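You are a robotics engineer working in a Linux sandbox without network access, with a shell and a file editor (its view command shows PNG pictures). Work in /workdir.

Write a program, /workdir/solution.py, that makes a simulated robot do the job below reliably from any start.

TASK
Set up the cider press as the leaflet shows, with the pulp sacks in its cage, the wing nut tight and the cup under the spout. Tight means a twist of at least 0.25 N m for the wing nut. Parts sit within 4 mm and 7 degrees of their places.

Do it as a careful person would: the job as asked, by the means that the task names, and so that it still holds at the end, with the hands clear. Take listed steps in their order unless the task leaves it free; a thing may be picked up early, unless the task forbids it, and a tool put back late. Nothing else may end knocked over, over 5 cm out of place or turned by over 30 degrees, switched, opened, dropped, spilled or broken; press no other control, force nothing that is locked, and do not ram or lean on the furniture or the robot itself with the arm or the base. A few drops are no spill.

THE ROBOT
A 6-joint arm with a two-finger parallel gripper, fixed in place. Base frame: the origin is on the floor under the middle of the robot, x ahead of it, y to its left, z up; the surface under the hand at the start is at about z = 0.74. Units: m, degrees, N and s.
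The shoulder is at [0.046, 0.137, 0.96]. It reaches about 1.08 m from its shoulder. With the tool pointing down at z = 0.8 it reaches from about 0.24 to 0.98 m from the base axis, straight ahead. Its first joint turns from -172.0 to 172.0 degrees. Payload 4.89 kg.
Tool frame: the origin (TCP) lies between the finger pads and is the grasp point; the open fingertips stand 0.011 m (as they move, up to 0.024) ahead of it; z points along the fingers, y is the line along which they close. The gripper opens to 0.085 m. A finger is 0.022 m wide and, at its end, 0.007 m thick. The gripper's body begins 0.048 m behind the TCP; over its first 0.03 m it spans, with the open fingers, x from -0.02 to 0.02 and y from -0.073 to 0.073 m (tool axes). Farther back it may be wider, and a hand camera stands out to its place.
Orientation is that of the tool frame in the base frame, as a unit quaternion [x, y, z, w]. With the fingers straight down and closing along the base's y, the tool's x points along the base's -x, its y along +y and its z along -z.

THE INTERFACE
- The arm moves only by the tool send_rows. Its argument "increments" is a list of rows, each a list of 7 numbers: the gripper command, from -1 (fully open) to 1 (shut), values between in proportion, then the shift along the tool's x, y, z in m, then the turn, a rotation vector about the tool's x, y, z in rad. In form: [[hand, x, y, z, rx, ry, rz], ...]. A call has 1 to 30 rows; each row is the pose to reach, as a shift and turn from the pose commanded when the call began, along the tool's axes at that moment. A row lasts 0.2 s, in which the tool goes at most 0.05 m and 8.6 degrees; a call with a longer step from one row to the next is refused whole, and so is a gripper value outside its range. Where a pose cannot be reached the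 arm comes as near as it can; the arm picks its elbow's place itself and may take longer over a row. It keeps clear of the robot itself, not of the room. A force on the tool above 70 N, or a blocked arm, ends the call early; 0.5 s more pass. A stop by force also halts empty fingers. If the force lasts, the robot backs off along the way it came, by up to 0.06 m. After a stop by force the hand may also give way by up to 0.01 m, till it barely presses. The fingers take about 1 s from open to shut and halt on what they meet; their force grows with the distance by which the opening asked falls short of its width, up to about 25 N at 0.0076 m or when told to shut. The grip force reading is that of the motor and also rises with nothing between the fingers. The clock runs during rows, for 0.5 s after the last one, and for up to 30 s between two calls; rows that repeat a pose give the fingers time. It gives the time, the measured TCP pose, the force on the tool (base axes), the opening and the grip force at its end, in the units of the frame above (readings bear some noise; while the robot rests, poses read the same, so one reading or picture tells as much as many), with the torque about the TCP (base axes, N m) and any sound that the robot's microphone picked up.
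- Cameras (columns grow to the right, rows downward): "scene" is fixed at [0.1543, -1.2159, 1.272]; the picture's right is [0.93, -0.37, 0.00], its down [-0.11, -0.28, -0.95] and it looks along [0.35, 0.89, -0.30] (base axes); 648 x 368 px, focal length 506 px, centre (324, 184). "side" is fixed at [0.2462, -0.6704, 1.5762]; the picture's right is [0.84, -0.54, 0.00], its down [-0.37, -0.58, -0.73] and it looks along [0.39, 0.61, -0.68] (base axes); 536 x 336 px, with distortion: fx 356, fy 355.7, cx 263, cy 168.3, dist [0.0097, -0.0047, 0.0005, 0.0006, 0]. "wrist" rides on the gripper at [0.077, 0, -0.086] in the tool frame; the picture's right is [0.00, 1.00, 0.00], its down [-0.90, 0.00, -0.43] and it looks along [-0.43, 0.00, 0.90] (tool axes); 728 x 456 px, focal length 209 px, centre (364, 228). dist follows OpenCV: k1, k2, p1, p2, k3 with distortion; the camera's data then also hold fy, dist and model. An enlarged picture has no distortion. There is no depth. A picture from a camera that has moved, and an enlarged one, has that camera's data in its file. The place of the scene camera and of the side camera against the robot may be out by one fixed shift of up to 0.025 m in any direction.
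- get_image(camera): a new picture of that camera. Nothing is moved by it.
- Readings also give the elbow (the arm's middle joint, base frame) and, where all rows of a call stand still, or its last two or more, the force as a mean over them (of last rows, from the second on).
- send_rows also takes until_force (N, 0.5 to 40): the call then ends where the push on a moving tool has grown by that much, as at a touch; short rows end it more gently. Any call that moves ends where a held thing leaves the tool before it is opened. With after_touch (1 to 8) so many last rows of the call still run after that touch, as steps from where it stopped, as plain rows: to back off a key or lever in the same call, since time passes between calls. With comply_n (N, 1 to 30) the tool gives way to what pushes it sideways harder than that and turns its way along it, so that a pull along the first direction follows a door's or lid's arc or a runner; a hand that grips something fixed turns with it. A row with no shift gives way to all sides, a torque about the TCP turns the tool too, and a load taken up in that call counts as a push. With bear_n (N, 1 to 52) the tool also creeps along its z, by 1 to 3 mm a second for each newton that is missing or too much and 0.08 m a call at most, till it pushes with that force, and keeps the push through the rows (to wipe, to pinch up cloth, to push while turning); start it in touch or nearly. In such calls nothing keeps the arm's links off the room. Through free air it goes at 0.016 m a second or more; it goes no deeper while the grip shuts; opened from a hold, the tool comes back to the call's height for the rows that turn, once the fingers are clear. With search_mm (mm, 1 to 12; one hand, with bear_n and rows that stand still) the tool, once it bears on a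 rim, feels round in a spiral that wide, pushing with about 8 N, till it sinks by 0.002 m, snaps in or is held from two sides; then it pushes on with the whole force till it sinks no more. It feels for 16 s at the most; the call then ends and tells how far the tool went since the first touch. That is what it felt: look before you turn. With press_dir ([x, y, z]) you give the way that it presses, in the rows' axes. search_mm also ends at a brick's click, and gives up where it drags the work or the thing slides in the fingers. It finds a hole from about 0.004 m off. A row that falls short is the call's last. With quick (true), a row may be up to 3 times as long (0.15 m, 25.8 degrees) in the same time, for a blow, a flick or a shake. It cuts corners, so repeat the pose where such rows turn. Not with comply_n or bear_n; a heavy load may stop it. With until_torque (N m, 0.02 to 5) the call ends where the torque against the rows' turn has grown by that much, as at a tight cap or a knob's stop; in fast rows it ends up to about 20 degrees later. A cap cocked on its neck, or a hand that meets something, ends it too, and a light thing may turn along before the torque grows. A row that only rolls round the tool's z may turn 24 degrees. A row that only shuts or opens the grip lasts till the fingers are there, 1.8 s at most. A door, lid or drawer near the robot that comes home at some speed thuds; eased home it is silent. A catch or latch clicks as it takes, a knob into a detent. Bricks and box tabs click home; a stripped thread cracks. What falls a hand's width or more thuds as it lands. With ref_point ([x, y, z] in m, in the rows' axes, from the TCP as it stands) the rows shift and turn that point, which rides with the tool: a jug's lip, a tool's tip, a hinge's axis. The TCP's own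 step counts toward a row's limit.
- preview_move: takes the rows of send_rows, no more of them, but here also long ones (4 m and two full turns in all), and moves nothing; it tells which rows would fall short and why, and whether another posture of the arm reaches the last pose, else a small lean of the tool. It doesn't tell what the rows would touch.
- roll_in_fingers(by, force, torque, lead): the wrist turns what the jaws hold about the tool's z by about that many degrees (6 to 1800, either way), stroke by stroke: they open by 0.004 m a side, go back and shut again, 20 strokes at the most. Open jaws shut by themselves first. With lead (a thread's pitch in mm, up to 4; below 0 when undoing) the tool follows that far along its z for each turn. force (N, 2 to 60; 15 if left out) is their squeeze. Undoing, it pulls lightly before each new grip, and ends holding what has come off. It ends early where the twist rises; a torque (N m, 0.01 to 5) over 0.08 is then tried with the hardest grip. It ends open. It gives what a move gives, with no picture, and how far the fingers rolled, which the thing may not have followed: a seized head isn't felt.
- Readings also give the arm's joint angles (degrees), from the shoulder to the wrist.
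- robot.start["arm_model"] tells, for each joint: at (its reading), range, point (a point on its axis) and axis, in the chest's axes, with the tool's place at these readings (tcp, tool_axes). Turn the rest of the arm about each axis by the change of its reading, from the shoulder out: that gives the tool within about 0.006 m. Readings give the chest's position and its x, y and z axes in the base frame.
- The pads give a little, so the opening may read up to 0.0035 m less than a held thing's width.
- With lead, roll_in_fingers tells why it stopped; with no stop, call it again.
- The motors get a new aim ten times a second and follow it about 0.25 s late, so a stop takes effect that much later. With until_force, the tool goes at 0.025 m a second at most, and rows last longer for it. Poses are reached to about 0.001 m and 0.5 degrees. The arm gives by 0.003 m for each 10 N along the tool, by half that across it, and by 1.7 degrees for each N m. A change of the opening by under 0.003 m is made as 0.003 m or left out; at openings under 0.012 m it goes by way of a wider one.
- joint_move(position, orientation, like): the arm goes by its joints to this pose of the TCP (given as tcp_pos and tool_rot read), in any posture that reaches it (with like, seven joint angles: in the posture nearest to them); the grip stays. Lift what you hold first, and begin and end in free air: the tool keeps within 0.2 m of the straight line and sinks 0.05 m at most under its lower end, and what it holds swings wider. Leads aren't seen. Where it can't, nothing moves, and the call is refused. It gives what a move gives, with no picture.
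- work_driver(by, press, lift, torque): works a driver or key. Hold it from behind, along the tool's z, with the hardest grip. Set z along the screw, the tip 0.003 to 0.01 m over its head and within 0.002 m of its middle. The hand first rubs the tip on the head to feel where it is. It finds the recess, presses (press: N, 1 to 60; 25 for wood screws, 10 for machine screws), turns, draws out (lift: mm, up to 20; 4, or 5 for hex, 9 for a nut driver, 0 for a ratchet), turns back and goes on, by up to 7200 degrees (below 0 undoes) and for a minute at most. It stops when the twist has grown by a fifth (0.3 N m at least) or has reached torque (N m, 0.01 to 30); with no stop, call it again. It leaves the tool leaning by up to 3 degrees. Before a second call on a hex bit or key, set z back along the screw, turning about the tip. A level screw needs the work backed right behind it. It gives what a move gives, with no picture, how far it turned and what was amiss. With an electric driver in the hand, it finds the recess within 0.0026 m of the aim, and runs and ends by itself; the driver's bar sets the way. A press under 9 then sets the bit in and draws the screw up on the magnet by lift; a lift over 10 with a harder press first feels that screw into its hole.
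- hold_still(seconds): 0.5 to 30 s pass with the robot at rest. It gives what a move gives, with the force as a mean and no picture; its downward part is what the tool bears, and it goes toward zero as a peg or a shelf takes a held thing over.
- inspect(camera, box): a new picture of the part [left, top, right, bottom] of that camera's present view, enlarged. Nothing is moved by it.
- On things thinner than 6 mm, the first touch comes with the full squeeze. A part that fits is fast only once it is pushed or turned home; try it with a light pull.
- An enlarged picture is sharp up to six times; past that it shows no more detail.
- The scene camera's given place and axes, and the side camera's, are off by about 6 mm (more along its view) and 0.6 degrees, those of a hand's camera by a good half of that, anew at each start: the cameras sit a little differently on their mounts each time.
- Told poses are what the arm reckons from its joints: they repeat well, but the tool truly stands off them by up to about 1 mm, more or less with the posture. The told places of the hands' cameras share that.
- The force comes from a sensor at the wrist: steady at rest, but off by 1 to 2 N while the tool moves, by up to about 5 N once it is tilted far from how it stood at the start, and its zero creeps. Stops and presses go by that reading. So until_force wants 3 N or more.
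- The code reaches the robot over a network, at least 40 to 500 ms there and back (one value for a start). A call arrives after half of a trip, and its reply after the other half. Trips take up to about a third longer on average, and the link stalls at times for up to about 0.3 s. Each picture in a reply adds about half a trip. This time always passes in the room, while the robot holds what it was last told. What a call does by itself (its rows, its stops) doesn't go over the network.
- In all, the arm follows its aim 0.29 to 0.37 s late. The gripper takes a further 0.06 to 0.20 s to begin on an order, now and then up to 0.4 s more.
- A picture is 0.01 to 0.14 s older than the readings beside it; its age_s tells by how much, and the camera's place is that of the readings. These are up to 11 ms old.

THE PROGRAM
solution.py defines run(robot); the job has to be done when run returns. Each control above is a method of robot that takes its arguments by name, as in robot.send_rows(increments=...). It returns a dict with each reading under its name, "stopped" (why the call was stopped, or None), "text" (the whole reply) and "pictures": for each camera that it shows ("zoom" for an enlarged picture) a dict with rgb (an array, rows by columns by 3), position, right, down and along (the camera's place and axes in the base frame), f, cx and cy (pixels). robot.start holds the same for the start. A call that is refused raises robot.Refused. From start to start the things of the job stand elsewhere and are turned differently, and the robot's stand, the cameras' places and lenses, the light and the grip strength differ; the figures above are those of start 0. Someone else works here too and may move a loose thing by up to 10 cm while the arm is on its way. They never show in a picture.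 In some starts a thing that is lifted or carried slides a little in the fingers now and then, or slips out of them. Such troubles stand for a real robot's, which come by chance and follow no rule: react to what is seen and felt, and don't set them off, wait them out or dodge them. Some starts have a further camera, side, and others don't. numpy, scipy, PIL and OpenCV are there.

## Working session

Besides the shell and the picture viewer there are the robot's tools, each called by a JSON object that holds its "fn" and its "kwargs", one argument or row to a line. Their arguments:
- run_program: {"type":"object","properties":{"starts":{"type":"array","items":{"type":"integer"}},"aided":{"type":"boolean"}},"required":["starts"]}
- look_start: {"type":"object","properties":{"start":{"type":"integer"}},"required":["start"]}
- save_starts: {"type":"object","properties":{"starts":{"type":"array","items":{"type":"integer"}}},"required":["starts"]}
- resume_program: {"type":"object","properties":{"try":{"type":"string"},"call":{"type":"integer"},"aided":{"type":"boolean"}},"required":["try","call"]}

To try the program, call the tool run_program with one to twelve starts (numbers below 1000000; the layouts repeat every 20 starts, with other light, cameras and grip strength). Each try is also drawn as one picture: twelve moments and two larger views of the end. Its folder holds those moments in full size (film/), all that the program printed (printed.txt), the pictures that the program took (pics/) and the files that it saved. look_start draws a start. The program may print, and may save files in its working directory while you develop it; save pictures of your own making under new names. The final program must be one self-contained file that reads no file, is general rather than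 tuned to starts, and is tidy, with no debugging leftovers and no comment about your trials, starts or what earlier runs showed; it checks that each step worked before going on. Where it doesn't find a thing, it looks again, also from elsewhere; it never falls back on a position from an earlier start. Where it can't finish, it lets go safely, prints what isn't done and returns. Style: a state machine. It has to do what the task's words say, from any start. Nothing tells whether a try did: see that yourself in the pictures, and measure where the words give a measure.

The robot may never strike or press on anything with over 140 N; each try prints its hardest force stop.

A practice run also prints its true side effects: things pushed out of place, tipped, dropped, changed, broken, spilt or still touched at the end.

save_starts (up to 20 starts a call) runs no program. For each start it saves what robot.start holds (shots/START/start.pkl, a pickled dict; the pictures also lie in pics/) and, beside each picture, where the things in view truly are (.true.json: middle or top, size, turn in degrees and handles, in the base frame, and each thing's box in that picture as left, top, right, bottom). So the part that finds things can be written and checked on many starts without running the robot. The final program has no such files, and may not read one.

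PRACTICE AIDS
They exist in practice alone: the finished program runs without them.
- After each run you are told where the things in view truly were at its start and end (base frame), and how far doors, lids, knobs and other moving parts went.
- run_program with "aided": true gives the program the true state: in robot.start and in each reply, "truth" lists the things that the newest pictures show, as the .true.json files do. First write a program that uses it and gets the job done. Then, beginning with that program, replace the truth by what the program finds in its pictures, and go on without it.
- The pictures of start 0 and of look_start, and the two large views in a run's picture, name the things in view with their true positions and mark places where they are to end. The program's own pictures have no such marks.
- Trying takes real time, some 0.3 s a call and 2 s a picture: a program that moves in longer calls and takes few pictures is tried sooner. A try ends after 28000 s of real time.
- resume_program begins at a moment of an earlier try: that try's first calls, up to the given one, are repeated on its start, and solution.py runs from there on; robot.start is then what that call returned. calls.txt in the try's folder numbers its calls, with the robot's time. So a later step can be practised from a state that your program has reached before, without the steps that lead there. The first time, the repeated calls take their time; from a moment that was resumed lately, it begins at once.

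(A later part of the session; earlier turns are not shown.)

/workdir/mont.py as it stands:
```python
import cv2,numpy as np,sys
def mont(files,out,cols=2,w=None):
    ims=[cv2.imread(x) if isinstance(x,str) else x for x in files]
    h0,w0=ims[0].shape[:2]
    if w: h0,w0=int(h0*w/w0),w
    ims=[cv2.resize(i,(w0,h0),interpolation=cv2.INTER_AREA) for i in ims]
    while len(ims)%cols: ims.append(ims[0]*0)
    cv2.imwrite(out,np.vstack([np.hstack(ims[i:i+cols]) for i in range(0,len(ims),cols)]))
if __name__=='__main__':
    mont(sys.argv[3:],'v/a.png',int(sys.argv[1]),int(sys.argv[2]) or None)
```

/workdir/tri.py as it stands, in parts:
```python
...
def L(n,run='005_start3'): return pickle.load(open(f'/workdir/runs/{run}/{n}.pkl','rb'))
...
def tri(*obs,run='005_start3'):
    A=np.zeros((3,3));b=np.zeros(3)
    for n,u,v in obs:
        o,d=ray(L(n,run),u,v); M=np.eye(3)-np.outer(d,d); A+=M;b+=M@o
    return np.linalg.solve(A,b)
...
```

```bash
cd /workdir; cat > src/a_head.py <<'EOF'
"""Sets up the cider press in the leaflet's order.

Every part has a small solid model. The hand camera finds the parts by matching the models' edges, a planner
chooses a grasp that is free and within reach both where the part lies and where it belongs, and a state machine
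takes each part through find, grasp, carry, set down and check.
"""
import itertools

import cv2
import numpy as np
from scipy.ndimage import maximum_filter
from scipy.spatial import ConvexHull
from scipy.spatial.transform import Rotation

MM = 0.001
X, Y, Z = np.eye(3)


# ---------------------------------------------------------------------------------------------------------------
# Poses: 4 x 4 matrices, in metres
# ---------------------------------------------------------------------------------------------------------------

def pose(position=(0, 0, 0), rotation=None):
    matrix = np.eye(4)
    matrix[:3, 3] = position
    if rotation is not None:
        matrix[:3, :3] = rotation
    return matrix


def turn(axis, degrees):
    return pose(rotation=Rotation.from_rotvec(np.radians(degrees) * unit(axis)).as_matrix())


def shift(x=0.0, y=0.0, z=0.0):
    return pose((x, y, z))


def inverse(matrix):
    return pose(-matrix[:3, :3].T @ matrix[:3, 3], matrix[:3, :3].T)


def apply(matrix, points):
    return np.asarray(points) @ matrix[:3, :3].T + matrix[:3, 3]


def unit(vector):
    vector = np.asarray(vector, float)
    return vector / np.maximum(np.linalg.norm(vector, axis=-1, keepdims=True), 1e-12)


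def rotation_vector(matrix):
    return Rotation.from_matrix(matrix[:3, :3]).as_rotvec()


def twisted(matrix, twist, about):
    """The pose shifted by twist[:3] and turned by twist[3:] about a point, all in the outer frame."""
    rotation = Rotation.from_rotvec(twist[3:]).as_matrix()
    return pose(about + twist[:3] - rotation @ about, rotation) @ matrix


def angle_between(a, b):
    return np.degrees(np.arccos(np.clip(unit(a) @ unit(b), -1, 1)))


def tilt_of(matrix):
    return angle_between(matrix[:3, 2], Z)


def yaw_of(matrix):
    return np.degrees(np.arctan2(matrix[1, 0] - matrix[0, 1], matrix[0, 0] + matrix[1, 1]))


def wrapped(degrees, period=360):
    return (degrees + period / 2) % period - period / 2


def gap_between(a, b):
    """Distance and angle from one pose to another."""
    return np.linalg.norm(a[:3, 3] - b[:3, 3]), np.degrees(np.linalg.norm(rotation_vector(inverse(a) @ b)))
EOF
cat > src/b_solid.py <<'EOF'


# ---------------------------------------------------------------------------------------------------------------
# Solid models: unions of convex pieces, given in millimetres
# ---------------------------------------------------------------------------------------------------------------

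def box(x, y, z):
    return np.array(list(itertools.product(x, y, z)), float)


def arc(radius, z, start=0, end=360, count=25, centre=(0, 0)):
    angles = np.radians(np.linspace(start, end, count))
    return np.c_[centre[0] + radius * np.cos(angles), centre[1] + radius * np.sin(angles), np.full(count, z)]


def lathe(*profile, count=24, centre=(0, 0)):
    """Corners of a round piece from its (radius, height) pairs."""
    return np.vstack([arc(radius, z, count=count + 1, centre=centre)[:-1] for radius, z in profile])


def rod(start, end, radius):
    axis = unit(np.subtract(end, start))
    across = unit(np.cross(axis, np.eye(3)[np.argmin(abs(axis))]))
    ring = arc(radius, 0, count=17)[:-1] @ np.array([across, np.cross(axis, across), axis])
    return np.vstack([ring + start, ring + end])


class Body:
    """Convex pieces, as the planes that bound them."""

    def __init__(self, planes):
        self.planes = np.vstack(planes)
        self.starts = np.cumsum([0] + [len(piece) for piece in planes[:-1]])

    def distance(self, points):
        """A lower bound of each point's distance from the body, negative inside."""
        heights = self.planes[:, :3] @ points.T + self.planes[:, 3:]
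        return np.maximum.reduceat(heights, self.starts).min(0)

    def hides(self, points, eye, grow=-0.4 * MM):
        """Which points have the body between them and the eye."""
        at_points = self.planes[:, :3] @ points.T + (self.planes[:, 3:] - grow)
        slope = (self.planes[:, :3] @ eye + self.planes[:, 3] - grow)[:, None] - at_points
        crossing = -at_points / np.where(abs(slope) < 1e-12, 1e-12, slope)
        enter = np.maximum.reduceat(np.where(slope < 0, crossing, 0), self.starts)
        leave = np.minimum.reduceat(np.where(slope >= 0, crossing, 1), self.starts)
        return (enter < leave).any(0)


def bounding_planes(corners):
    return np.unique(ConvexHull(corners).equations.round(7), axis=0)


class Shape(Body):
    """A body with points along its edges, for the camera to match, and points on its faces, with their paint.

    pieces: (corners, paint); a piece without paint is only an obstacle and shows no edges.
    marks: (polyline, normal) for edges that the pieces lack, such as the rim of a bore.
    cut: tells which points lie in a hollow of the pieces.
    """

    def __init__(self, pieces, marks=(), cut=None, pitch=2.5):
        super().__init__([bounding_planes(corners * MM) for corners, _ in pieces])
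        edges, faces, paints = [], [], []
        for corners, paint in pieces:
            hull = ConvexHull(corners)
            spots = self._face_points(hull, 1.6 * pitch)
            faces.append(spots)
            paints += [paint or ''] * len(spots)
            if paint:
                edges += self._hull_edges(hull, pitch)
        edges, faces = np.vstack(edges or [np.zeros((0, 13))]), np.vstack(faces)
        exposed = self.distance((edges[:, :3] + 0.3 * unit(edges[:, 6:9] + edges[:, 9:12])) * MM) > 0
        outside = self.distance((faces[:, :3] + 0.3 * faces[:, 3:]) * MM) > 0
        if cut:
            exposed &= ~cut(edges[:, :3])
            outside &= ~cut(faces[:, :3])
        lines = [self._along(a, b, normal, normal, True, pitch)
                 for line, normal in marks for a, b in zip(line, line[1:])]
        edges = np.vstack([edges[exposed]] + lines)
        self.points, self.tangents = edges[:, :3] * MM, edges[:, 3:6]
        self.sides, self.sharp = (edges[:, 6:9], edges[:, 9:12]), edges[:, 12] > 0
        self.skin, self.skin_normals = faces[outside, :3] * MM, faces[outside, 3:]
        self.paints = np.array(paints)[outside]
        corners = np.vstack([corners for corners, _ in pieces]) * MM
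        self.corners = corners[ConvexHull(corners).vertices]
        self.middle = (corners.min(0) + corners.max(0)) / 2
        self.radius = np.linalg.norm(corners - self.middle, axis=1).max()
        self.cloud = np.vstack([self.skin, corners])

    @staticmethod
    def _along(a, b, normal, other_normal, sharp, pitch):
        count = max(1, round(np.linalg.norm(b - a) / pitch))
        points = a + np.outer((np.arange(count) + 0.5) / count, b - a)
        return np.c_[points, np.tile(np.r_[unit(b - a), normal, other_normal, sharp], (count, 1))]

    def _hull_edges(self, hull, pitch):
        normals = hull.equations[:, :3]
        for face, corner in itertools.product(range(len(normals)), range(3)):
            neighbour = hull.neighbors[face, corner]
            bend = normals[face] @ normals[neighbour]
            if neighbour > face and bend < 0.99995:
                a, b = hull.points[np.delete(hull.simplices[face], corner)]
                yield self._along(a, b, normals[face], normals[neighbour], bend < 0.8, pitch)

    @staticmethod
    def _face_points(hull, pitch):
        triangles = hull.points[hull.simplices]
        areas = np.linalg.norm(np.cross(triangles[:, 1] - triangles[:, 0], triangles[:, 2] - triangles[:, 0]), axis=1)
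        count = max(8, int(hull.area / pitch ** 2))
        index = np.arange(count) + 0.5
        which = np.searchsorted(np.cumsum(areas) / areas.sum(), index / count)
        a, b = np.sqrt(index * 0.7548777 % 1), index * 0.5698403 % 1
        weights = np.c_[1 - a, a * (1 - b), a * b]
        return np.c_[np.einsum('nk,nkd->nd', weights, triangles[which]), hull.equations[which, :3]]

    def outline(self, eye):
        """Indices of the edge points that show from an eye given in the shape's own frame."""
        sight = unit(eye - self.points)
        first, second = (np.sum(side * sight, 1) for side in self.sides)
        index = np.flatnonzero(np.where(self.sharp, np.maximum(first, second) > 0.05, first * second < 0))
        return index[~self.hides(self.points[index], eye)]
EOF
cat > shapes_dev.py <<'EOF'
from lib import *
D={}
D['stand']=dict(R=89,Ri=85,top=108,bot=88,floor=92,sp=6,tipr=4,tip=247,cone=4,bx0=-160,bx1=100,by=100,bz=12,ringx=-125,ringr=31,dotx=-79)
def stand(d):
    pcs=[(box((d['bx0'],d['bx1']),(-d['by'],d['by']),(0,d['bz'])),'w'),
         (lathe((d['R'],d['bot']),(d['R'],d['floor']),count=48),'r'),
         (lathe((d['sp'],d['floor']),(d['sp'],d['tip']-d['cone']),(d['tipr'],d['tip'])),'s')]
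    for k in range(16):
        pcs.append((np.vstack([arc(r,z,k*22.5,k*22.5+22.5,4)[[0,3] if r==d['Ri'] else slice(None)] for r in (d['R'],d['Ri']) for z in (d['floor'],d['top'])]),None))
    pcs.append((rod((-85,0,88),(-114,0,84),4.5),None))
    marks=[(arc(d['R'],d['top'],count=49),Z),(arc(d['Ri'],d['top'],count=49),Z),(arc(d['ringr'],d['bz'],count=37,centre=(d['ringx'],0)),Z),(arc(4,d['floor'],count=13,centre=(d['dotx'],0)),Z)]
    return Shape(pcs,marks,cut=lambda p:(abs(p[:,2]-d['floor'])<.1)&(np.hypot(p[:,0],p[:,1])>50))
D['disc']=dict(R=64.5,t=8,hub=14,H=24,bore=7)
def disc(d):
    return Shape([(lathe((d['R'],0),(d['R'],d['t']),count=48),'w'),(lathe((d['hub'],d['t']),(d['hub'],d['H'])),'w')],[(arc(d['bore'],d['H']),Z),(arc(d['hub']+.1,d['t']+.1),Z)])
D['plate']=dict(R=40,t=6,hub=15,H=22,bore=7)
plate=disc
D['sleeve']=dict(R=11,H=84,bore=7)
def sleeve(d): return Shape([(lathe((d['R'],0),(d['R'],d['H'])),'s')],[(arc(d['bore'],d['H']),Z)])
D['cup']=dict(R0=22,R1=24.5,H=48,Ri=22,b0=37,b1=43)
def cup(d):
    r=lambda z:d['R0']+(d['R1']-d['R0'])*z/d['H']+.3
    mk=[(arc(d['Ri'],d['H']),Z)]
    for z in (d['b0'],d['b1']):
        a=arc(r(z),z); mk+=[(a[i:i+2],unit([*a[i:i+2].mean(0)[:2],0])) for i in range(24)]
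    return Shape([(lathe((d['R0'],0),(d['R1'],d['H'])),'c')],mk)
D['block']=dict(a=13,b=45,H=26)
def block(d): return Shape([(box((-d['b'],d['b']),(-d['a'],d['a']),(0,d['H'])),'b')])
D['plank']=dict(R=63.5,t=14,notch=13,x0=1,h0=30,h1=58,hw=7,H=30)
def plank(d):
    a=np.degrees(np.arccos(d['x0']/d['R'])); b=np.degrees(np.arccos(d['x0']/d['notch']))
    return Shape([(np.vstack([arc(d['R'],z,-a,a) for z in (0,d['t'])]),'w'),(box((d['h0'],d['h1']),(-d['hw'],d['hw']),(d['t'],d['H'])),'w')],[(arc(d['notch'],d['t'],-b,b,13),Z)],cut=lambda p:np.hypot(p[:,0],p[:,1])<d['notch'])
D['nut']=dict(R=16,H=20,bore=6.5,w=3,y1=41.5,za=4,zb=12,zc=28,yd=38,ye=28,zt=32,zf=20)
def nut(d):
    pcs=[(lathe((d['R'],0),(d['R'],d['H'])),'g')]
    for s in (1,-1):
        pcs.append((np.array([[x,s*y,z] for x in(-d['w'],d['w']) for y,z in [(14,d['za']),(d['y1'],d['zb']),(d['y1'],d['zc']),(d['yd'],d['zt']),(d['ye'],d['zt']),(14,d['zf'])]]),'g'))
    return Shape(pcs,[(arc(d['bore'],d['H']),Z)])
D['pin']=dict(r=3,R=7,h=68,H=92)
def pin(d): return Shape([(lathe((d['r'],0),(d['r'],d['h']),count=16),'s'),(lathe((d['R'],d['h']),(d['R'],d['H']),count=20),'k')],pitch=1.5)
D['holder']=dict(R=9,H=40,bore=4)
holder=sleeve
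D['cage']=dict(Ri=67,Ro=75,w=8,step=19.8,H=100,ey=87,er=8.5,eb=4.5,e0=78,e1=92,b0=16,b1=28,b2=72,b3=84,bt=1.5)
def cage(d):
    pcs=[];mk=[]
    for k in range(-4,5):
        pcs.append((apply(turn(Z,k*d['step']),box((d['Ri'],d['Ro']),(-d['w'],d['w']),(0,d['H']))),'b'))
    for s in (1,-1):
        pcs.append((lathe((d['er'],d['e0']),(d['er'],d['e1']),centre=(0,s*d['ey']),count=20),'r')); mk.append((arc(d['eb'],d['e1'],count=17,centre=(0,s*d['ey'])),Z))
    for z in ('b0','b1','b2','b3'):
        a=arc(d['Ro']+d['bt'],d[z],-82,82,41); mk+=[(a[i:i+2],unit([*a[i:i+2].mean(0)[:2],0])) for i in range(40)]
    return Shape(pcs,mk,pitch=3)
D['sack']=dict(x0=14,Rm=60,Rt=54,Rb=54,H=70,za=15,zb=55,R2=59)
def sack(d):
    def ring(R,z):
        a=np.degrees(np.arccos(d['x0']/R)); return arc(R,z,-a,a,13)
    return Shape([(np.vstack([ring(d['Rb'],0),ring(d['R2'],d['za']),ring(d['Rm'],35),ring(d['R2'],d['zb']),ring(d['Rt'],d['H'])]),'y')])
EOF
cat > src/d_vision.py <<'EOF'


# ---------------------------------------------------------------------------------------------------------------
# Matching models to pictures
# ---------------------------------------------------------------------------------------------------------------

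CAMERA_MOUNT = pose((0.077, 0, -0.0865)) @ turn(Y, -25.5) @ turn(Z, 90)


class View:
    """A picture of the hand camera, with the tool's pose and the fingers' opening at that moment."""

    def __init__(self, picture, opening, mount=CAMERA_MOUNT):
        axes = np.column_stack([picture['right'], picture['down'], picture['along']])
        told = pose(picture['position'], Rotation.from_matrix(axes).as_matrix())
        self.tool = told @ inverse(CAMERA_MOUNT)
        self.mount, self.opening = mount, opening
        self.focal, self.centre = picture['f'], np.array([picture['cx'], picture['cy']]) - 0.5
        self.rgb = picture['rgb']
        self.size = np.array(self.rgb.shape[1::-1])
        self._blurred = {}

    @property
    def camera(self):
        return self.tool @ self.mount

    def project(self, points):
        """Pixels and depths of points."""
        local = apply(inverse(self.camera), points)
        depth = np.maximum(local[..., 2], 1e-3)
        return self.centre + self.focal * local[..., :2] / depth[..., None], depth

    def contains(self, pixels, border=3):
        return np.all((pixels >= border) & (pixels < self.size - border), axis=-1)

    def blurred(self, sigma):
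        """The picture on a scale that evens out the contrast of light and dark parts."""
        level = max(0, round(2 * np.log2(max(sigma, 0.1) / 0.8)))
        if level not in self._blurred:
            image = np.log(self.rgb.astype(np.float32) + 30)
            self._blurred[level] = cv2.GaussianBlur(image, (0, 0), 0.8 * 2 ** (level / 2))
        return self._blurred[level]

    def sample(self, pixels, sigma):
        pixels = pixels.astype(np.float32)
        return cv2.remap(self.blurred(sigma), pixels[..., 0], pixels[..., 1], cv2.INTER_LINEAR,
                         borderMode=cv2.BORDER_REPLICATE)

    def unhidden(self, points, others):
        """Which points lie in the picture with neither the hand nor another body in front of them."""
        seen = self.contains(self.project(points)[0])
        eye = self.camera[:3, 3]
        blockers = [(shape, place, 0.0) for shape, place in others] + [(hand_shape(self.opening), self.tool, 1.5 * MM)]
        for shape, place, grow in blockers:
            index = np.flatnonzero(seen)
            rays = unit(points[index] - eye)
            index = index[np.linalg.norm(np.cross(rays, apply(place, shape.middle) - eye), axis=1) < shape.radius]
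            if len(index):
                back = inverse(place)
                seen[index] = ~shape.hides(apply(back, points[index]), apply(back, eye), grow - 0.4 * MM)
        return seen


class EdgeSearch:
    """The edges that one picture shows across a model's outline, up to a reach on either side."""

    STEPS = 10

    def __init__(self, view, shape, place, reach, others=(), most=400):
        index = shape.outline(apply(inverse(place), view.camera[:3, 3]))
        index = index[np.linspace(0, len(index) - 1, min(most, len(index))).astype(int)]
        self.expected = len(index)
        index = index[view.unhidden(apply(place, shape.points[index]), others)]
        points = apply(place, shape.points[index])
        pixels, depth = view.project(points)
        along = view.project(points + MM * shape.tangents[index] @ place[:3, :3].T)[0] - pixels
        usable = np.linalg.norm(along, axis=1) > 0.25 * MM * view.focal / depth
        self.view, self.index, self.points = view, index[usable], shape.points[index[usable]]
        self.pixels, along = pixels[usable], unit(along[usable])
        self.normals = along @ np.array([[0, 1], [-1, 0]])
        self.scale = depth[usable] / view.focal
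        if not len(self.index):
            self.offsets, self.strength = np.zeros((2, 0, 2 * self.STEPS + 1))
            return
        step = max(0.7, reach / np.median(self.scale) / self.STEPS)
        grid = step * np.arange(-self.STEPS - 2, self.STEPS + 3)
        line = self.pixels[:, None] + grid[:, None] * self.normals[:, None]
        left, middle, right = (view.sample(line + side * max(step, 1.5) * along[:, None], 0.6 * step)
                               for side in (-1, 0, 1))
        colours = (left + middle + right) / 3
        across = np.linalg.norm(colours[:, 2:] - colours[:, :-2], axis=2)
        lengthwise = np.linalg.norm(right - left, axis=2)[:, 2:-2] * min(1, step / 1.5)
        before, slope, after = across[:, :-2], across[:, 1:-1], across[:, 2:]
        peak = (slope >= before) & (slope > after)
        contrast = np.maximum(slope - 1.5 * lengthwise - 0.01, 0)
        self.strength = peak * contrast ** 2 / (contrast ** 2 + 0.08 ** 2)
        between = 0.5 * (after - before) / np.maximum(2 * slope - before - after, 1e-6)
        self.offsets = (grid[2:-2] + step * peak * between) * self.scale[:, None]

    def match(self, place, sigma):
        """For each point: where it is, how far off its edge lies, how sure that is, and which way closes the gap."""
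        view = self.view
        points = apply(place, self.points)
        pixels, _ = view.project(points)
        moved = np.sum((pixels - self.pixels) * self.normals, 1) * self.scale
        misses = self.offsets - moved[:, None]
        votes = self.strength * np.exp(-0.5 * (misses / sigma) ** 2)
        total = votes.sum(1)
        lean = np.sum((pixels - view.centre) * self.normals, 1) / view.focal
        directions = np.c_[self.normals, -lean] @ view.camera[:3, :3].T
        return points, (votes * misses).sum(1) / (total + 1e-9), total / (total + 0.25), directions

    def support(self, place, sigma):
        """For each point, how clearly an edge lies on it, from 0 to 1."""
        moved = np.sum((self.view.project(apply(place, self.points))[0] - self.pixels) * self.normals, 1) * self.scale
        return (self.strength * np.exp(-0.5 * ((self.offsets - moved[:, None]) / sigma) ** 2)).max(1)
EOF
cat > src/c_hand.py <<'EOF'


HANDS = {}


def fingertip_reach(opening):
    """How far the fingertips stand ahead of the TCP: the fingers swing forward as they close."""
    return (np.sqrt(57.5 ** 2 - (opening / MM / 2 - 5.7) ** 2) - 33.2) * MM


def hand_shape(opening):
    """The gripper with its cameras in the tool frame."""
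    key = round(max(opening, 0) / MM)
    if key not in HANDS:
        y, tip = key / 2, fingertip_reach(key * MM) / MM
        swing = 1 - key / 85
        elbow_y, elbow_z = 73 - 10 * swing ** 2, -92 + 26 * swing
        camera = [[x, side, z] for x, z in ((98, -107), (87, -85), (66, -96), (77, -117)) for side in (-12, 12)]
        pieces = [np.vstack([box((-18, 18), (-22, 22), (-49,)), box((-18, 18), (-42, 42), (-80, -104))]),
                  lathe((38, -103), (38, -200), count=12), box((-57, -33), (-13, 13), (-83, -120)), np.array(camera),
                  np.vstack([box((70,), (-6, 6), (-105, -114)), box((36,), (-6, 6), (-119, -128))])]
        for side in (1, -1):
            finger = [box((-11, 11), (y, y + 7), (tip, tip - 37.5)),
                      box((-8, 8), (y + 7, y + 13), (tip - 6, tip - 38)),
                      np.vstack([box((-14, 14), (y + 2, y + 14), (tip - 38,)),
                                 box((-14, 14), (y + 2, y + 30), (tip - 45, tip - 52))]),
                      np.vstack([box((-19.5, 19.5), (y + 2, y + 13), (tip - 45,)), box((-19.5, 19.5), (6, 20), (-80,))]),
                      np.vstack([box((-11, 11), (y + 19, y + 30), (tip - 50,)),
                                 box((-11, 11), (elbow_y - 14, elbow_y), (elbow_z + 3, elbow_z - 6))])]
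            pieces += [piece * (1, side, 1) for piece in finger]
        HANDS[key] = Shape([(piece, None) for piece in pieces], pitch=4)
    return HANDS[key]
EOF
cat > lib.py <<'EOF'
import glob as _g
exec(compile(''.join(open(f).read() for f in sorted(_g.glob('/workdir/src/[a-y]_*.py'))),'lib_all','exec'))
EOF
cat > measure.py <<'EOF'
from lib import *
import shapes_dev as S, pickle, glob, sys
from scipy.spatial import cKDTree
from mont import mont
run='runs/005_start3'
V={}
for f in glob.glob(run+'/*.pkl'):
    n=f.split('/')[-1][:-4]
    if n[:2] in('g_','w_'): continue
    V[n]=View(pickle.load(open(f,'rb')),0.085)
def P(x,y,z,yaw=0,off=0): return shift(x,y,z)@turn(Z,yaw)@shift(-off*MM)
S.D['low']=dict(S.D['cage'],e0=40,e1=54)
items={'stand':('stand',P(.63,.145,.74)),'disc':('disc',P(.705,-.06,.752)),'plate':('plate',P(.73,-.23,.752)),'sleeve':('sleeve',P(.677,.451,.752)),
 'cup':('cup',P(.575,.31,.752)),'block':('block',P(.484,-.062,.752,90)),'plank':('plank',P(.564,-.062,.752,0,32)),'plank2':('plank',P(.552,-.27,.752,159,32)),
 'nut':('nut',P(.638,-.274,.752,5)),'pin':('pin',P(.7,.308,.752)),'pin2':('pin',P(.75,.308,.752)),'holder':('holder',P(.7,.31,.752)),'holder2':('holder',P(.75,.31,.752)),'cage':('cage',P(.602,.49,.752,0,34)),
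 'sack':('sack',P(.477,.321,.752,10,37)),'sack2':('sack',P(.47,.554,.752,147,37))}
poses={k:v[1] for k,v in items.items()}; mount=CAMERA_MOUNT
try: poses,mount,DD=pickle.load(open('meas.pkl','rb')); S.D.update(DD)
except Exception as e: print(e)
def build(t,d=None): return getattr(S,t)(d or S.D[t])
def draw(names,out,cols=2):
    sh={t:build(t) for t,_ in items.values()}; ims=[]
    for n in names:
        v=V[n]; v.mount=mount; im=cv2.resize(v.rgb[...,::-1],None,fx=1,fy=1).copy()
        for k,(t,_) in items.items():
            s=EdgeSearch(v,sh[t],poses[k],.002,[(sh[items[j][0]],poses[j]) for j in items if j!=k],most=3000)
            for p in s.pixels: im[int(round(p[1])),int(round(p[0]))]=(0,255,0); im[int(round(p[1])),int(round(p[0]))+1]=(255,0,0)
        ims.append(im)
    mont(ims,out,cols)
if __name__=='__main__':
  for reach in [float(a)*MM for a in sys.argv[1:]]:
    sh={t:build(t) for t,_ in items.values()}
    for v in V.values(): v.mount=mount
    col={};n=6
    for k in items: col[k]=n;n+=6
    dS={}
    for t in sh:
        for p in S.D[t]:
            d=dict(S.D[t]); d[p]+=0.1; s2=build(t,d)
            _,j=cKDTree(np.c_[s2.points,s2.tangents**2*.002,(s2.sides[0]+s2.sides[1])*.002]).query(np.c_[sh[t].points,sh[t].tangents**2*.002,(sh[t].sides[0]+sh[t].sides[1])*.002]); dd=(s2.points[j]-sh[t].points); dd-=sh[t].tangents*np.sum(dd*sh[t].tangents,1)[:,None]; dd[np.linalg.norm(dd,axis=1)>.0006]=0
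            dS[t,p]=dd/1e-4; col[t,p]=n;n+=1
    rows=[]
    for k,(t,_) in items.items():
        oth=[(sh[items[j][0]],poses[j]) for j in items if j!=k]
        for v in V.values():
            if not v.contains(v.project(apply(poses[k],sh[t].middle))[0],-100): continue
            s=EdgeSearch(v,sh[t],poses[k],reach,oth,most=900)
            if len(s.index)<10: continue
            pts,r,w,g=s.match(poses[k],reach/2.5)
            J=np.zeros((len(r),n)); J[:,col[k]:col[k]+3]=g; J[:,col[k]+3:col[k]+6]=np.cross(pts-poses[k][:3,3],g)
            c=v.camera; J[:,:3]=-g@c[:3,:3]; J[:,3:6]=-np.cross(pts-c[:3,3],g)@c[:3,:3]
            for p in S.D[t]: J[:,col[t,p]]=np.sum(dS[t,p][s.index]@poses[k][:3,:3].T*g,1)
            rows.append((J.T@(J*w[:,None]),J.T@(w*r),w.sum(),(w*r*r).sum()))
    H=sum(r[0] for r in rows)+np.eye(n)*1e-3; b=sum(r[1] for r in rows)
    for k in items:
        i=col[k]
        H[i+2,i+2]+=1e4; b[i+2]+=1e4*(items[k][1][2,3]-poses[k][2,3])
        if 'pin' not in k:
            H[i+3,i+3]+=1e4;H[i+4,i+4]+=1e4
        H[i+5,i+5]+=1e-2 if items[k][0] in('disc','plate','sleeve','cup','pin','holder') else 0
    for key,i in col.items():
        if isinstance(key,tuple): H[i,i]+=1
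    x=np.linalg.solve(H,b)*1.3
    mount=mount@pose(x[:3],Rotation.from_rotvec(x[3:6]).as_matrix())
    for k in items: poses[k]=twisted(poses[k],x[col[k]:col[k]+6],poses[k][:3,3])
    for t in sh:
        for p in S.D[t]: S.D[t][p]+=x[col[t,p]]/MM
    e=inverse(CAMERA_MOUNT)@mount
    print(reach,'rms',np.sqrt(sum(r[3] for r in rows)/sum(r[2] for r in rows))/MM,sum(r[2] for r in rows),(e[:3,3]/MM).round(2),np.degrees(rotation_vector(e)).round(2),flush=True)
  pickle.dump((poses,mount,S.D),open('meas.pkl','wb'))
  for t in S.D: print(t,{k:round(float(v),1) for k,v in S.D[t].items()})
  for k in items: print(k,(poses[k][:3,3]/MM).round(1),round(yaw_of(poses[k]),1),round(tilt_of(poses[k]),1),end='; ')
EOF
time python3 measure.py 6 6 5 4 3 3 2 2 1.5 1.5 1.2 1.2 1 1
```

```text
[Errno 2] No such file or directory: 'meas.pkl'
0.006 rms 1.6966826199770662 20198.666678774203 [-0.45 -2.25  2.6 ] [-0.02 -0.11 -0.07]
0.006 rms 1.2244685570811769 22643.2420289957 [-0.09 -3.37  4.29] [-0.01 -0.26 -0.12]
0.005 rms 0.8169828330536085 22618.205646758757 [ 0.2  -3.61  5.  ] [ 0.02 -0.34 -0.13]
0.004 rms 0.626620580688276 22169.74323890601 [ 0.28 -3.69  5.24] [ 0.02 -0.36 -0.13]
0.003 rms 0.5178816451161461 21472.04865615082 [ 0.29 -3.72  5.3 ] [ 0.02 -0.37 -0.12]
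0.003 rms 0.4945150978802053 21521.79676282432 [ 0.29 -3.75  5.32] [ 0.02 -0.38 -0.12]
0.002 rms 0.45648278415870325 19852.852294697634 [ 0.29 -3.74  5.32] [ 0.01 -0.38 -0.13]
0.002 rms 0.4549805237940923 20024.698014827725 [ 0.31 -3.77  5.33] [ 0.01 -0.38 -0.12]
0.0015 rms 0.41958544607563497 18874.31139104239 [ 0.35 -3.76  5.35] [ 0.01 -0.39 -0.12]
0.0015 rms 0.39505398866727737 19261.380386772897 [ 0.37 -3.76  5.35] [ 0.01 -0.39 -0.11]
0.0012 rms 0.36413376797585123 18320.24950984794 [ 0.39 -3.74  5.34] [ 0.01 -0.39 -0.11]
0.0012 rms 0.35888720192575274 18433.11206619122 [ 0.39 -3.76  5.36] [ 0.01 -0.39 -0.11]
0.001 rms 0.33370838068953734 17409.471671921732 [ 0.4  -3.76  5.36] [ 0.01 -0.39 -0.11]
0.001 rms 0.3304725970170933 17430.205359136442 [ 0.41 -3.75  5.36] [ 0.01 -0.39 -0.1 ]
stand {'R': 87.6, 'Ri': 84.1, 'top': 108.6, 'bot': 85.0, 'floor': 90.3, 'sp': 5.8, 'tipr': 5.5, 'tip': 241.1, 'cone': -0.3, 'bx0': -161.8, 'bx1': 96.9, 'by': 99.1, 'bz': 15.6, 'ringx': -129.0, 'ringr': 28.3, 'dotx': -79.1}
disc {'R': 64.3, 't': 6.5, 'hub': 13.7, 'H': 22.5, 'bore': 6.6}
plate {'R': 41.7, 't': 5.5, 'hub': 15.5, 'H': 20.6, 'bore': 6.7}
sleeve {'R': 10.8, 'H': 82.9, 'bore': 6.5}
cup {'R0': 22.1, 'R1': 25.2, 'H': 42.9, 'Ri': 21.4, 'b0': 36.9, 'b1': 43.2}
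block {'a': 12.6, 'b': 44.6, 'H': 24.6}
plank {'R': 63.3, 't': 13.3, 'notch': 13.1, 'x0': 1.5, 'h0': 28.7, 'h1': 55.7, 'hw': 6.8, 'H': 29.0}
nut {'R': 15.7, 'H': 21.0, 'bore': 6.5, 'w': 2.8, 'y1': 40.3, 'za': 3.6, 'zb': 12.5, 'zc': 27.0, 'yd': 38.0, 'ye': 25.3, 'zt': 30.3, 'zf': 20.5}
pin {'r': 2.9, 'R': 6.6, 'h': 67.6, 'H': 90.0}
holder {'R': 9.9, 'H': 34.7, 'bore': 4.3}
cage {'Ri': 66.0, 'Ro': 73.4, 'w': 8.0, 'step': 20.0, 'H': 99.0, 'ey': 86.7, 'er': 7.6, 'eb': 3.7, 'e0': 78.6, 'e1': 88.9, 'b0': 2.3, 'b1': 23.4, 'b2': 77.5, 'b3': 77.5, 'bt': 1.8}
sack {'x0': 17.5, 'Rm': 60.1, 'Rt': 56.1, 'Rb': 55.7, 'H': 69.8, 'za': 15.0, 'zb': 60.0, 'R2': 59.6}
low {'Ri': 67.0, 'Ro': 75.0, 'w': 8.0, 'step': 19.8, 'H': 100.0, 'ey': 87.0, 'er': 8.5, 'eb': 4.5, 'e0': 40.0, 'e1': 54.0, 'b0': 16.0, 'b1': 28.0, 'b2': 72.0, 'b3': 84.0, 'bt': 1.5}
stand [630.2 144.4 740. ] -0.0 0.0; disc [702.8 -60.4 752. ] -0.2 0.0; plate [ 727.9 -230.2  752. ] 0.6 0.0; sleeve [675.6 450.1 752. ] -0.9 0.0; cup [573.2 309.4 752. ] 2.2 0.0; block [481.5 -62.9 752. ] 89.9 0.0; plank [529.8 -62.4 752. ] -0.0 0.0; plank2 [ 580.5 -281.3  752. ] 159.5 0.0; nut [ 636.1 -274.1  752. ] 5.0 0.0; pin [698.5 309.1 752. ] 0.0 1.9; pin2 [748.2 308.9 752. ] -0.1 1.8; holder [698.1 309.2 752. ] 0.1 0.0; holder2 [748.  309.2 752. ] 0.3 0.0; cage [566.9 489.  752. ] -0.0 0.0; sack [438.3 314.4 752. ] 9.6 0.0; sack2 [499.6 532.5 752. ] 147.1 0.0; 
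real	0m40.326s
user	1m6.449s
sys	0m0.744s
```

```bash
cd /workdir; python3 - <<'EOF'
import pickle
poses,mount,D=pickle.load(open('meas.pkl','rb'))
D['stand'].update(tipr=4,tip=246,cone=4,bz=15); D['cup'].update(H=47,R1=24.5); D['cage'].update(b0=14,b1=24,b2=76,b3=86)
pickle.dump((poses,mount,D),open('meas.pkl','wb'))
EOF
python3 measure.py 2 1.5 1.2 1 1 | grep -E "^(stand|cup|cage|0.001 )"; python3 -c "
from measure import *
draw(['st8','tip0','hi2','pins2','nut1','sack1'],'v/a.png')"
```

```text
0.001 rms 0.3326621759686884 17446.45226767677 [ 0.41 -3.76  5.29] [ 0.01 -0.39 -0.11]
0.001 rms 0.3299999551451306 17484.329496052273 [ 0.42 -3.75  5.28] [ 0.01 -0.39 -0.11]
stand {'R': 87.6, 'Ri': 84.1, 'top': 108.7, 'bot': 85.0, 'floor': 90.3, 'sp': 5.8, 'tipr': 4.0, 'tip': 245.8, 'cone': 4.6, 'bx0': -162.3, 'bx1': 97.2, 'by': 99.6, 'bz': 14.3, 'ringx': -129.4, 'ringr': 28.3, 'dotx': -79.1}
cup {'R0': 22.1, 'R1': 25.4, 'H': 46.1, 'Ri': 22.1, 'b0': 36.8, 'b1': 43.0}
cage {'Ri': 66.0, 'Ro': 73.4, 'w': 8.0, 'step': 20.0, 'H': 99.0, 'ey': 86.7, 'er': 7.6, 'eb': 3.7, 'e0': 78.7, 'e1': 88.9, 'b0': 14.0, 'b1': 23.5, 'b2': 77.6, 'b3': 89.0, 'bt': 1.8}
stand [630.2 144.4 740. ] -0.1 0.0; disc [702.8 -60.4 752. ] -0.1 0.0; plate [ 727.9 -230.2  752. ] 0.7 0.0; sleeve [675.6 450.1 752. ] -1.0 0.0; cup [573.2 309.2 752. ] 2.0 0.0; block [481.5 -62.9 752. ] 89.9 0.0; plank [529.8 -62.5 752. ] -0.0 0.0; plank2 [ 580.5 -281.3  752. ] 159.5 0.0; nut [ 636.1 -274.1  752. ] 5.0 0.0; pin [698.5 309.1 752. ] 0.0 1.9; pin2 [748.2 308.9 752. ] -0.2 1.8; holder [698.1 309.2 752. ] 0.5 0.0; holder2 [748.  309.2 752. ] 0.5 0.0; cage [566.9 489.  752. ] -0.0 0.0; sack [438.3 314.4 752. ] 9.5 0.0; sack2 [499.6 532.5 752. ] 147.1 0.0; 
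```

View /workdir/v/a.png

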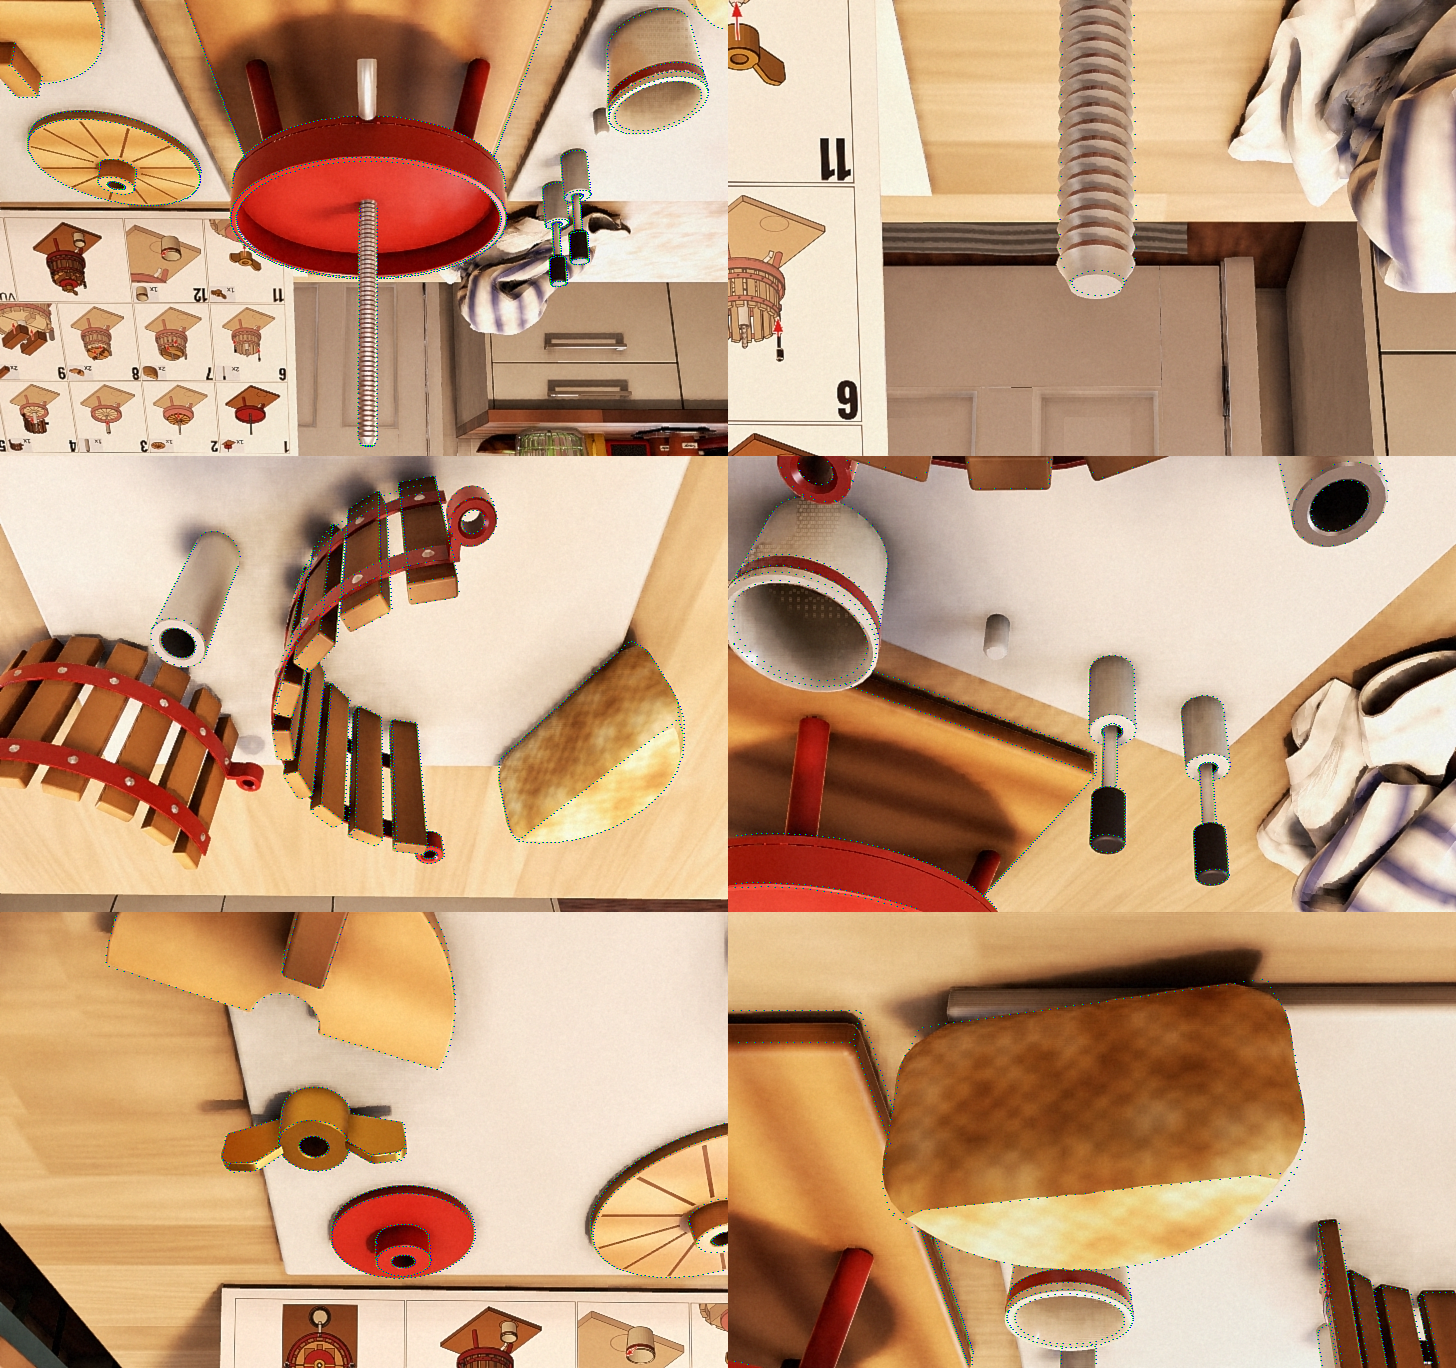

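```bash
cd /workdir
cat > m2.py <<'EOF'
from measure import *
import tri
# low half
sh=build('cage'); best=None
for v in V.values(): v.mount=mount
def fit(sh,P,views,reaches):
    for reach in reaches:
        ss=[EdgeSearch(v,sh,P,reach) for v in views]
        for it in range(6):
            H=np.eye(6)*1e-6;b=np.zeros(6)
            for s in ss:
                p,r,w,g=s.match(P,reach/2.5); J=np.c_[g,np.cross(p-P[:3,3],g)]; H+=J.T@(J*w[:,None]); b+=J.T@(w*r)
            P=twisted(P,np.linalg.solve(H,b),P[:3,3])
    return P,np.mean(np.concatenate([s.support(P,.0007) for s in ss]))
views=[V[k] for k in ('hi0','hi1','hi2','hi3','st3')]
for ax in (X,-X,Y,-Y):
    P0=shift(.761,.540,.799)@turn(ax,9)@turn(Z,178+90)@shift(-.033,0,-.05)
    P1,sc=fit(sh,P0,views,[.01,.006,.004,.002,.001]); print(ax,sc,apply(P1,[.033,0,.05]),tilt_of(P1),yaw_of(P1))
    if best is None or sc>best[0]: best=(sc,P1)
P1=best[1]
for e1 in range(30,76,2):
    d=dict(S.D['cage'],e0=e1-10,e1=e1); s2=S.cage(d); t=[]
    for v in views:
        s=EdgeSearch(v,s2,P1,.002,most=5000); m=np.abs(s.points[:,1])>.079; t+=list(s.support(P1,.0006)[m])
    print(e1,round(np.mean(t),2),end='; ')
# top view
p=tri.L('top','004_start4'); im=p['rgb'][...,::-1]
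H=cv2.getPerspectiveTransform(np.float32([[168,132],[402,129],[404,432.5],[167.5,435]]),np.float32([[0,0],[800,0],[800,1040],[0,1040]]))
o=cv2.warpPerspective(im,H,(800,1040),flags=cv2.INTER_CUBIC); o=np.clip((o/255.)**.7*255,0,255).astype(np.uint8)
for y in (-39.5,-13.5,0,13.5,39.5): cv2.line(o,(int(400+4*y),380),(int(400+4*y),470),(0,255,0),1)
for x in (-129.5,-45,0,45): cv2.line(o,(100,int(650+4*x)),(330,int(650+4*x)),(0,255,0),1)
q=tri.L('sack0'); v=V['sack0']; ims=[]
P=poses['sack']
def ortho(v,z):
    g=np.stack(np.meshgrid(np.arange(-70,70,.2),np.arange(70,0,-.2)),-1)
    pts=apply(P,np.stack([g[...,1],g[...,0],g[...,0]*0+z],-1)*MM); px=v.project(pts)[0].astype(np.float32)
    r=cv2.remap(v.rgb[...,::-1].copy(),px[...,0],px[...,1],cv2.INTER_LINEAR)
    for a in range(0,70,10): cv2.line(r,(0,a*5),(700,a*5),(0,255,0),1)
    for a in range(0,140,10): cv2.line(r,(a*5,0),(a*5,350),(0,255,0),1)
    return r
a=np.vstack([ortho(V['sack0'],70),ortho(V['sack2'],70),ortho(V['sack3'],70)])[:1040]
cv2.imwrite('v/a.png',np.hstack([o,a]))
EOF
python3 m2.py
```

```text
[1. 0. 0.] 0.23055148440732634 [0.76120976 0.54120852 0.80154319] 4.060604415355254 -91.41969346131503
[-1. -0. -0.] 0.4900890749387807 [0.76092212 0.54064552 0.79907724] 8.74793621458574 -91.39878036873863
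[0. 1. 0.] 0.4915472059004226 [0.7609234  0.54064806 0.79907903] 8.757630259754565 -91.39649245891387
[-0. -1. -0.] 0.22636331727619075 [0.76122594 0.54155479 0.79861211] 2.722824054047603 -90.7419034192867
30 0.14; 32 0.21; 34 0.39; 36 0.34; 38 0.23; 40 0.13; 42 0.11; 44 0.1; 46 0.09; 48 0.08; 50 0.06; 52 0.05; 54 0.03; 56 0.03; 58 0.02; 60 0.02; 62 0.02; 64 0.02; 66 0.02; 68 0.03; 70 0.02; 72 0.02; 74 0.02; 
```

View /workdir/v/a.png

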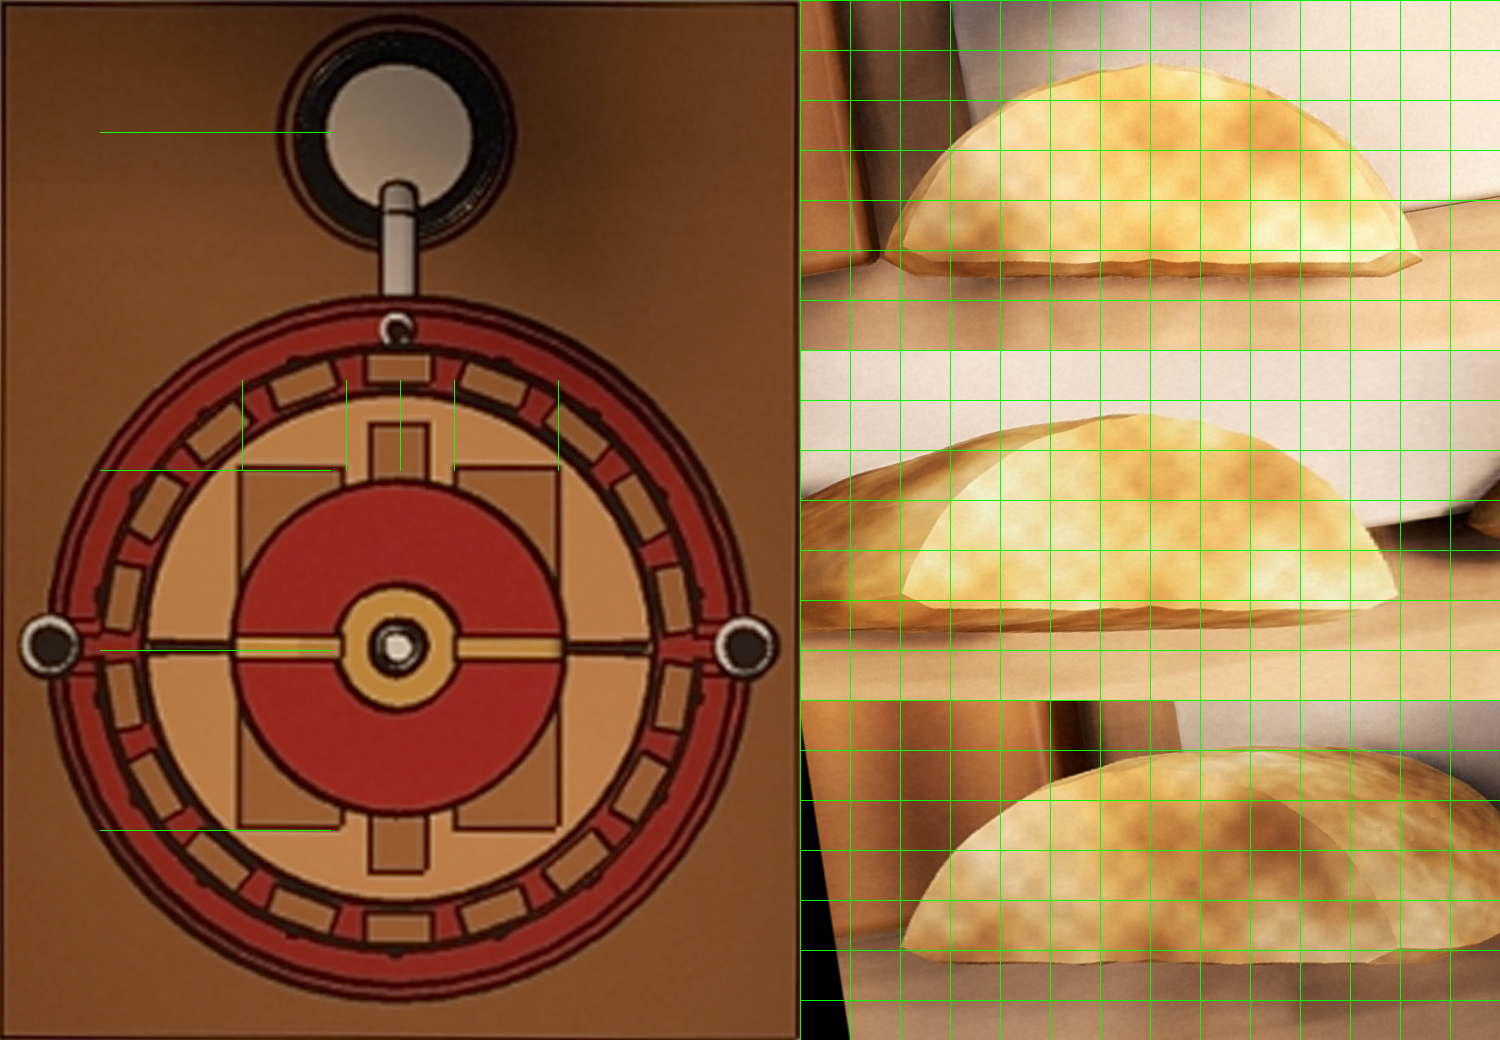

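```bash
cd /workdir; python3 - <<'EOF'
s=open('shapes_dev.py').read()
s=s[:s.index("D['sack']")]+'''
D['sack']=dict(x0=14,R=60,yt=56,xt=17.5,yf=50,H=69,za=12,zb=57,sa=97,sb=97,s0=86,s1=86,c=41)
def sack(d):
    cx=(d['R']**2-d['xt']**2-d['yt']**2)/(2*(d['R']-d['xt'])); r=d['R']-cx; a=np.degrees(np.arcsin(d['yt']/r))
    sec=np.vstack([arc(r,0,-a,a,13,centre=(cx,0)),[[d['x0'],d['yf'],0],[d['x0'],-d['yf'],0]]]); c=np.array([d['c'],0,0])
    return Shape([(np.vstack([(sec-c)*s/100+c+[0,0,z] for s,z in [(d['s0'],0),(d['sa'],d['za']),(100,34),(d['sb'],d['zb']),(d['s1'],d['H'])]]),'y')])
'''
open('shapes_dev.py','w').write(s)
import pickle, shapes_dev as S
poses,mount,D=pickle.load(open('meas.pkl','rb'))
D['sack']=S.D['sack']; D['cage'].update(b0=23.5,b1=34)
pickle.dump((poses,mount,D),open('meas.pkl','wb'))
EOF
python3 measure.py 2.5 2 2 2 1.5 1.5 1.5 1.2 1.2 1 1 | grep -E "^(sack|cage|0.001 )"; python3 -c "
from measure import *
draw(['sack0','sack1','sack2','sack3'],'v/a.png')"
```

```text
0.001 rms 0.32819350554186927 17775.560172377016 [ 0.44 -3.75  5.28] [ 0.  -0.4 -0.1]
0.001 rms 0.32651316212234666 17767.113773783178 [ 0.45 -3.74  5.27] [ 0.  -0.4 -0.1]
cage {'Ri': 66.0, 'Ro': 73.4, 'w': 8.0, 'step': 20.0, 'H': 99.1, 'ey': 86.7, 'er': 7.6, 'eb': 3.7, 'e0': 78.7, 'e1': 89.0, 'b0': 23.8, 'b1': 36.4, 'b2': 77.9, 'b3': 89.4, 'bt': 2.0}
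sack {'x0': 15.9, 'R': 60.7, 'yt': 57.8, 'xt': 18.9, 'yf': 49.2, 'H': 70.0, 'za': 10.5, 'zb': 58.8, 'sa': 98.3, 'sb': 99.8, 's0': 86.2, 's1': 87.1, 'c': 37.1}
```

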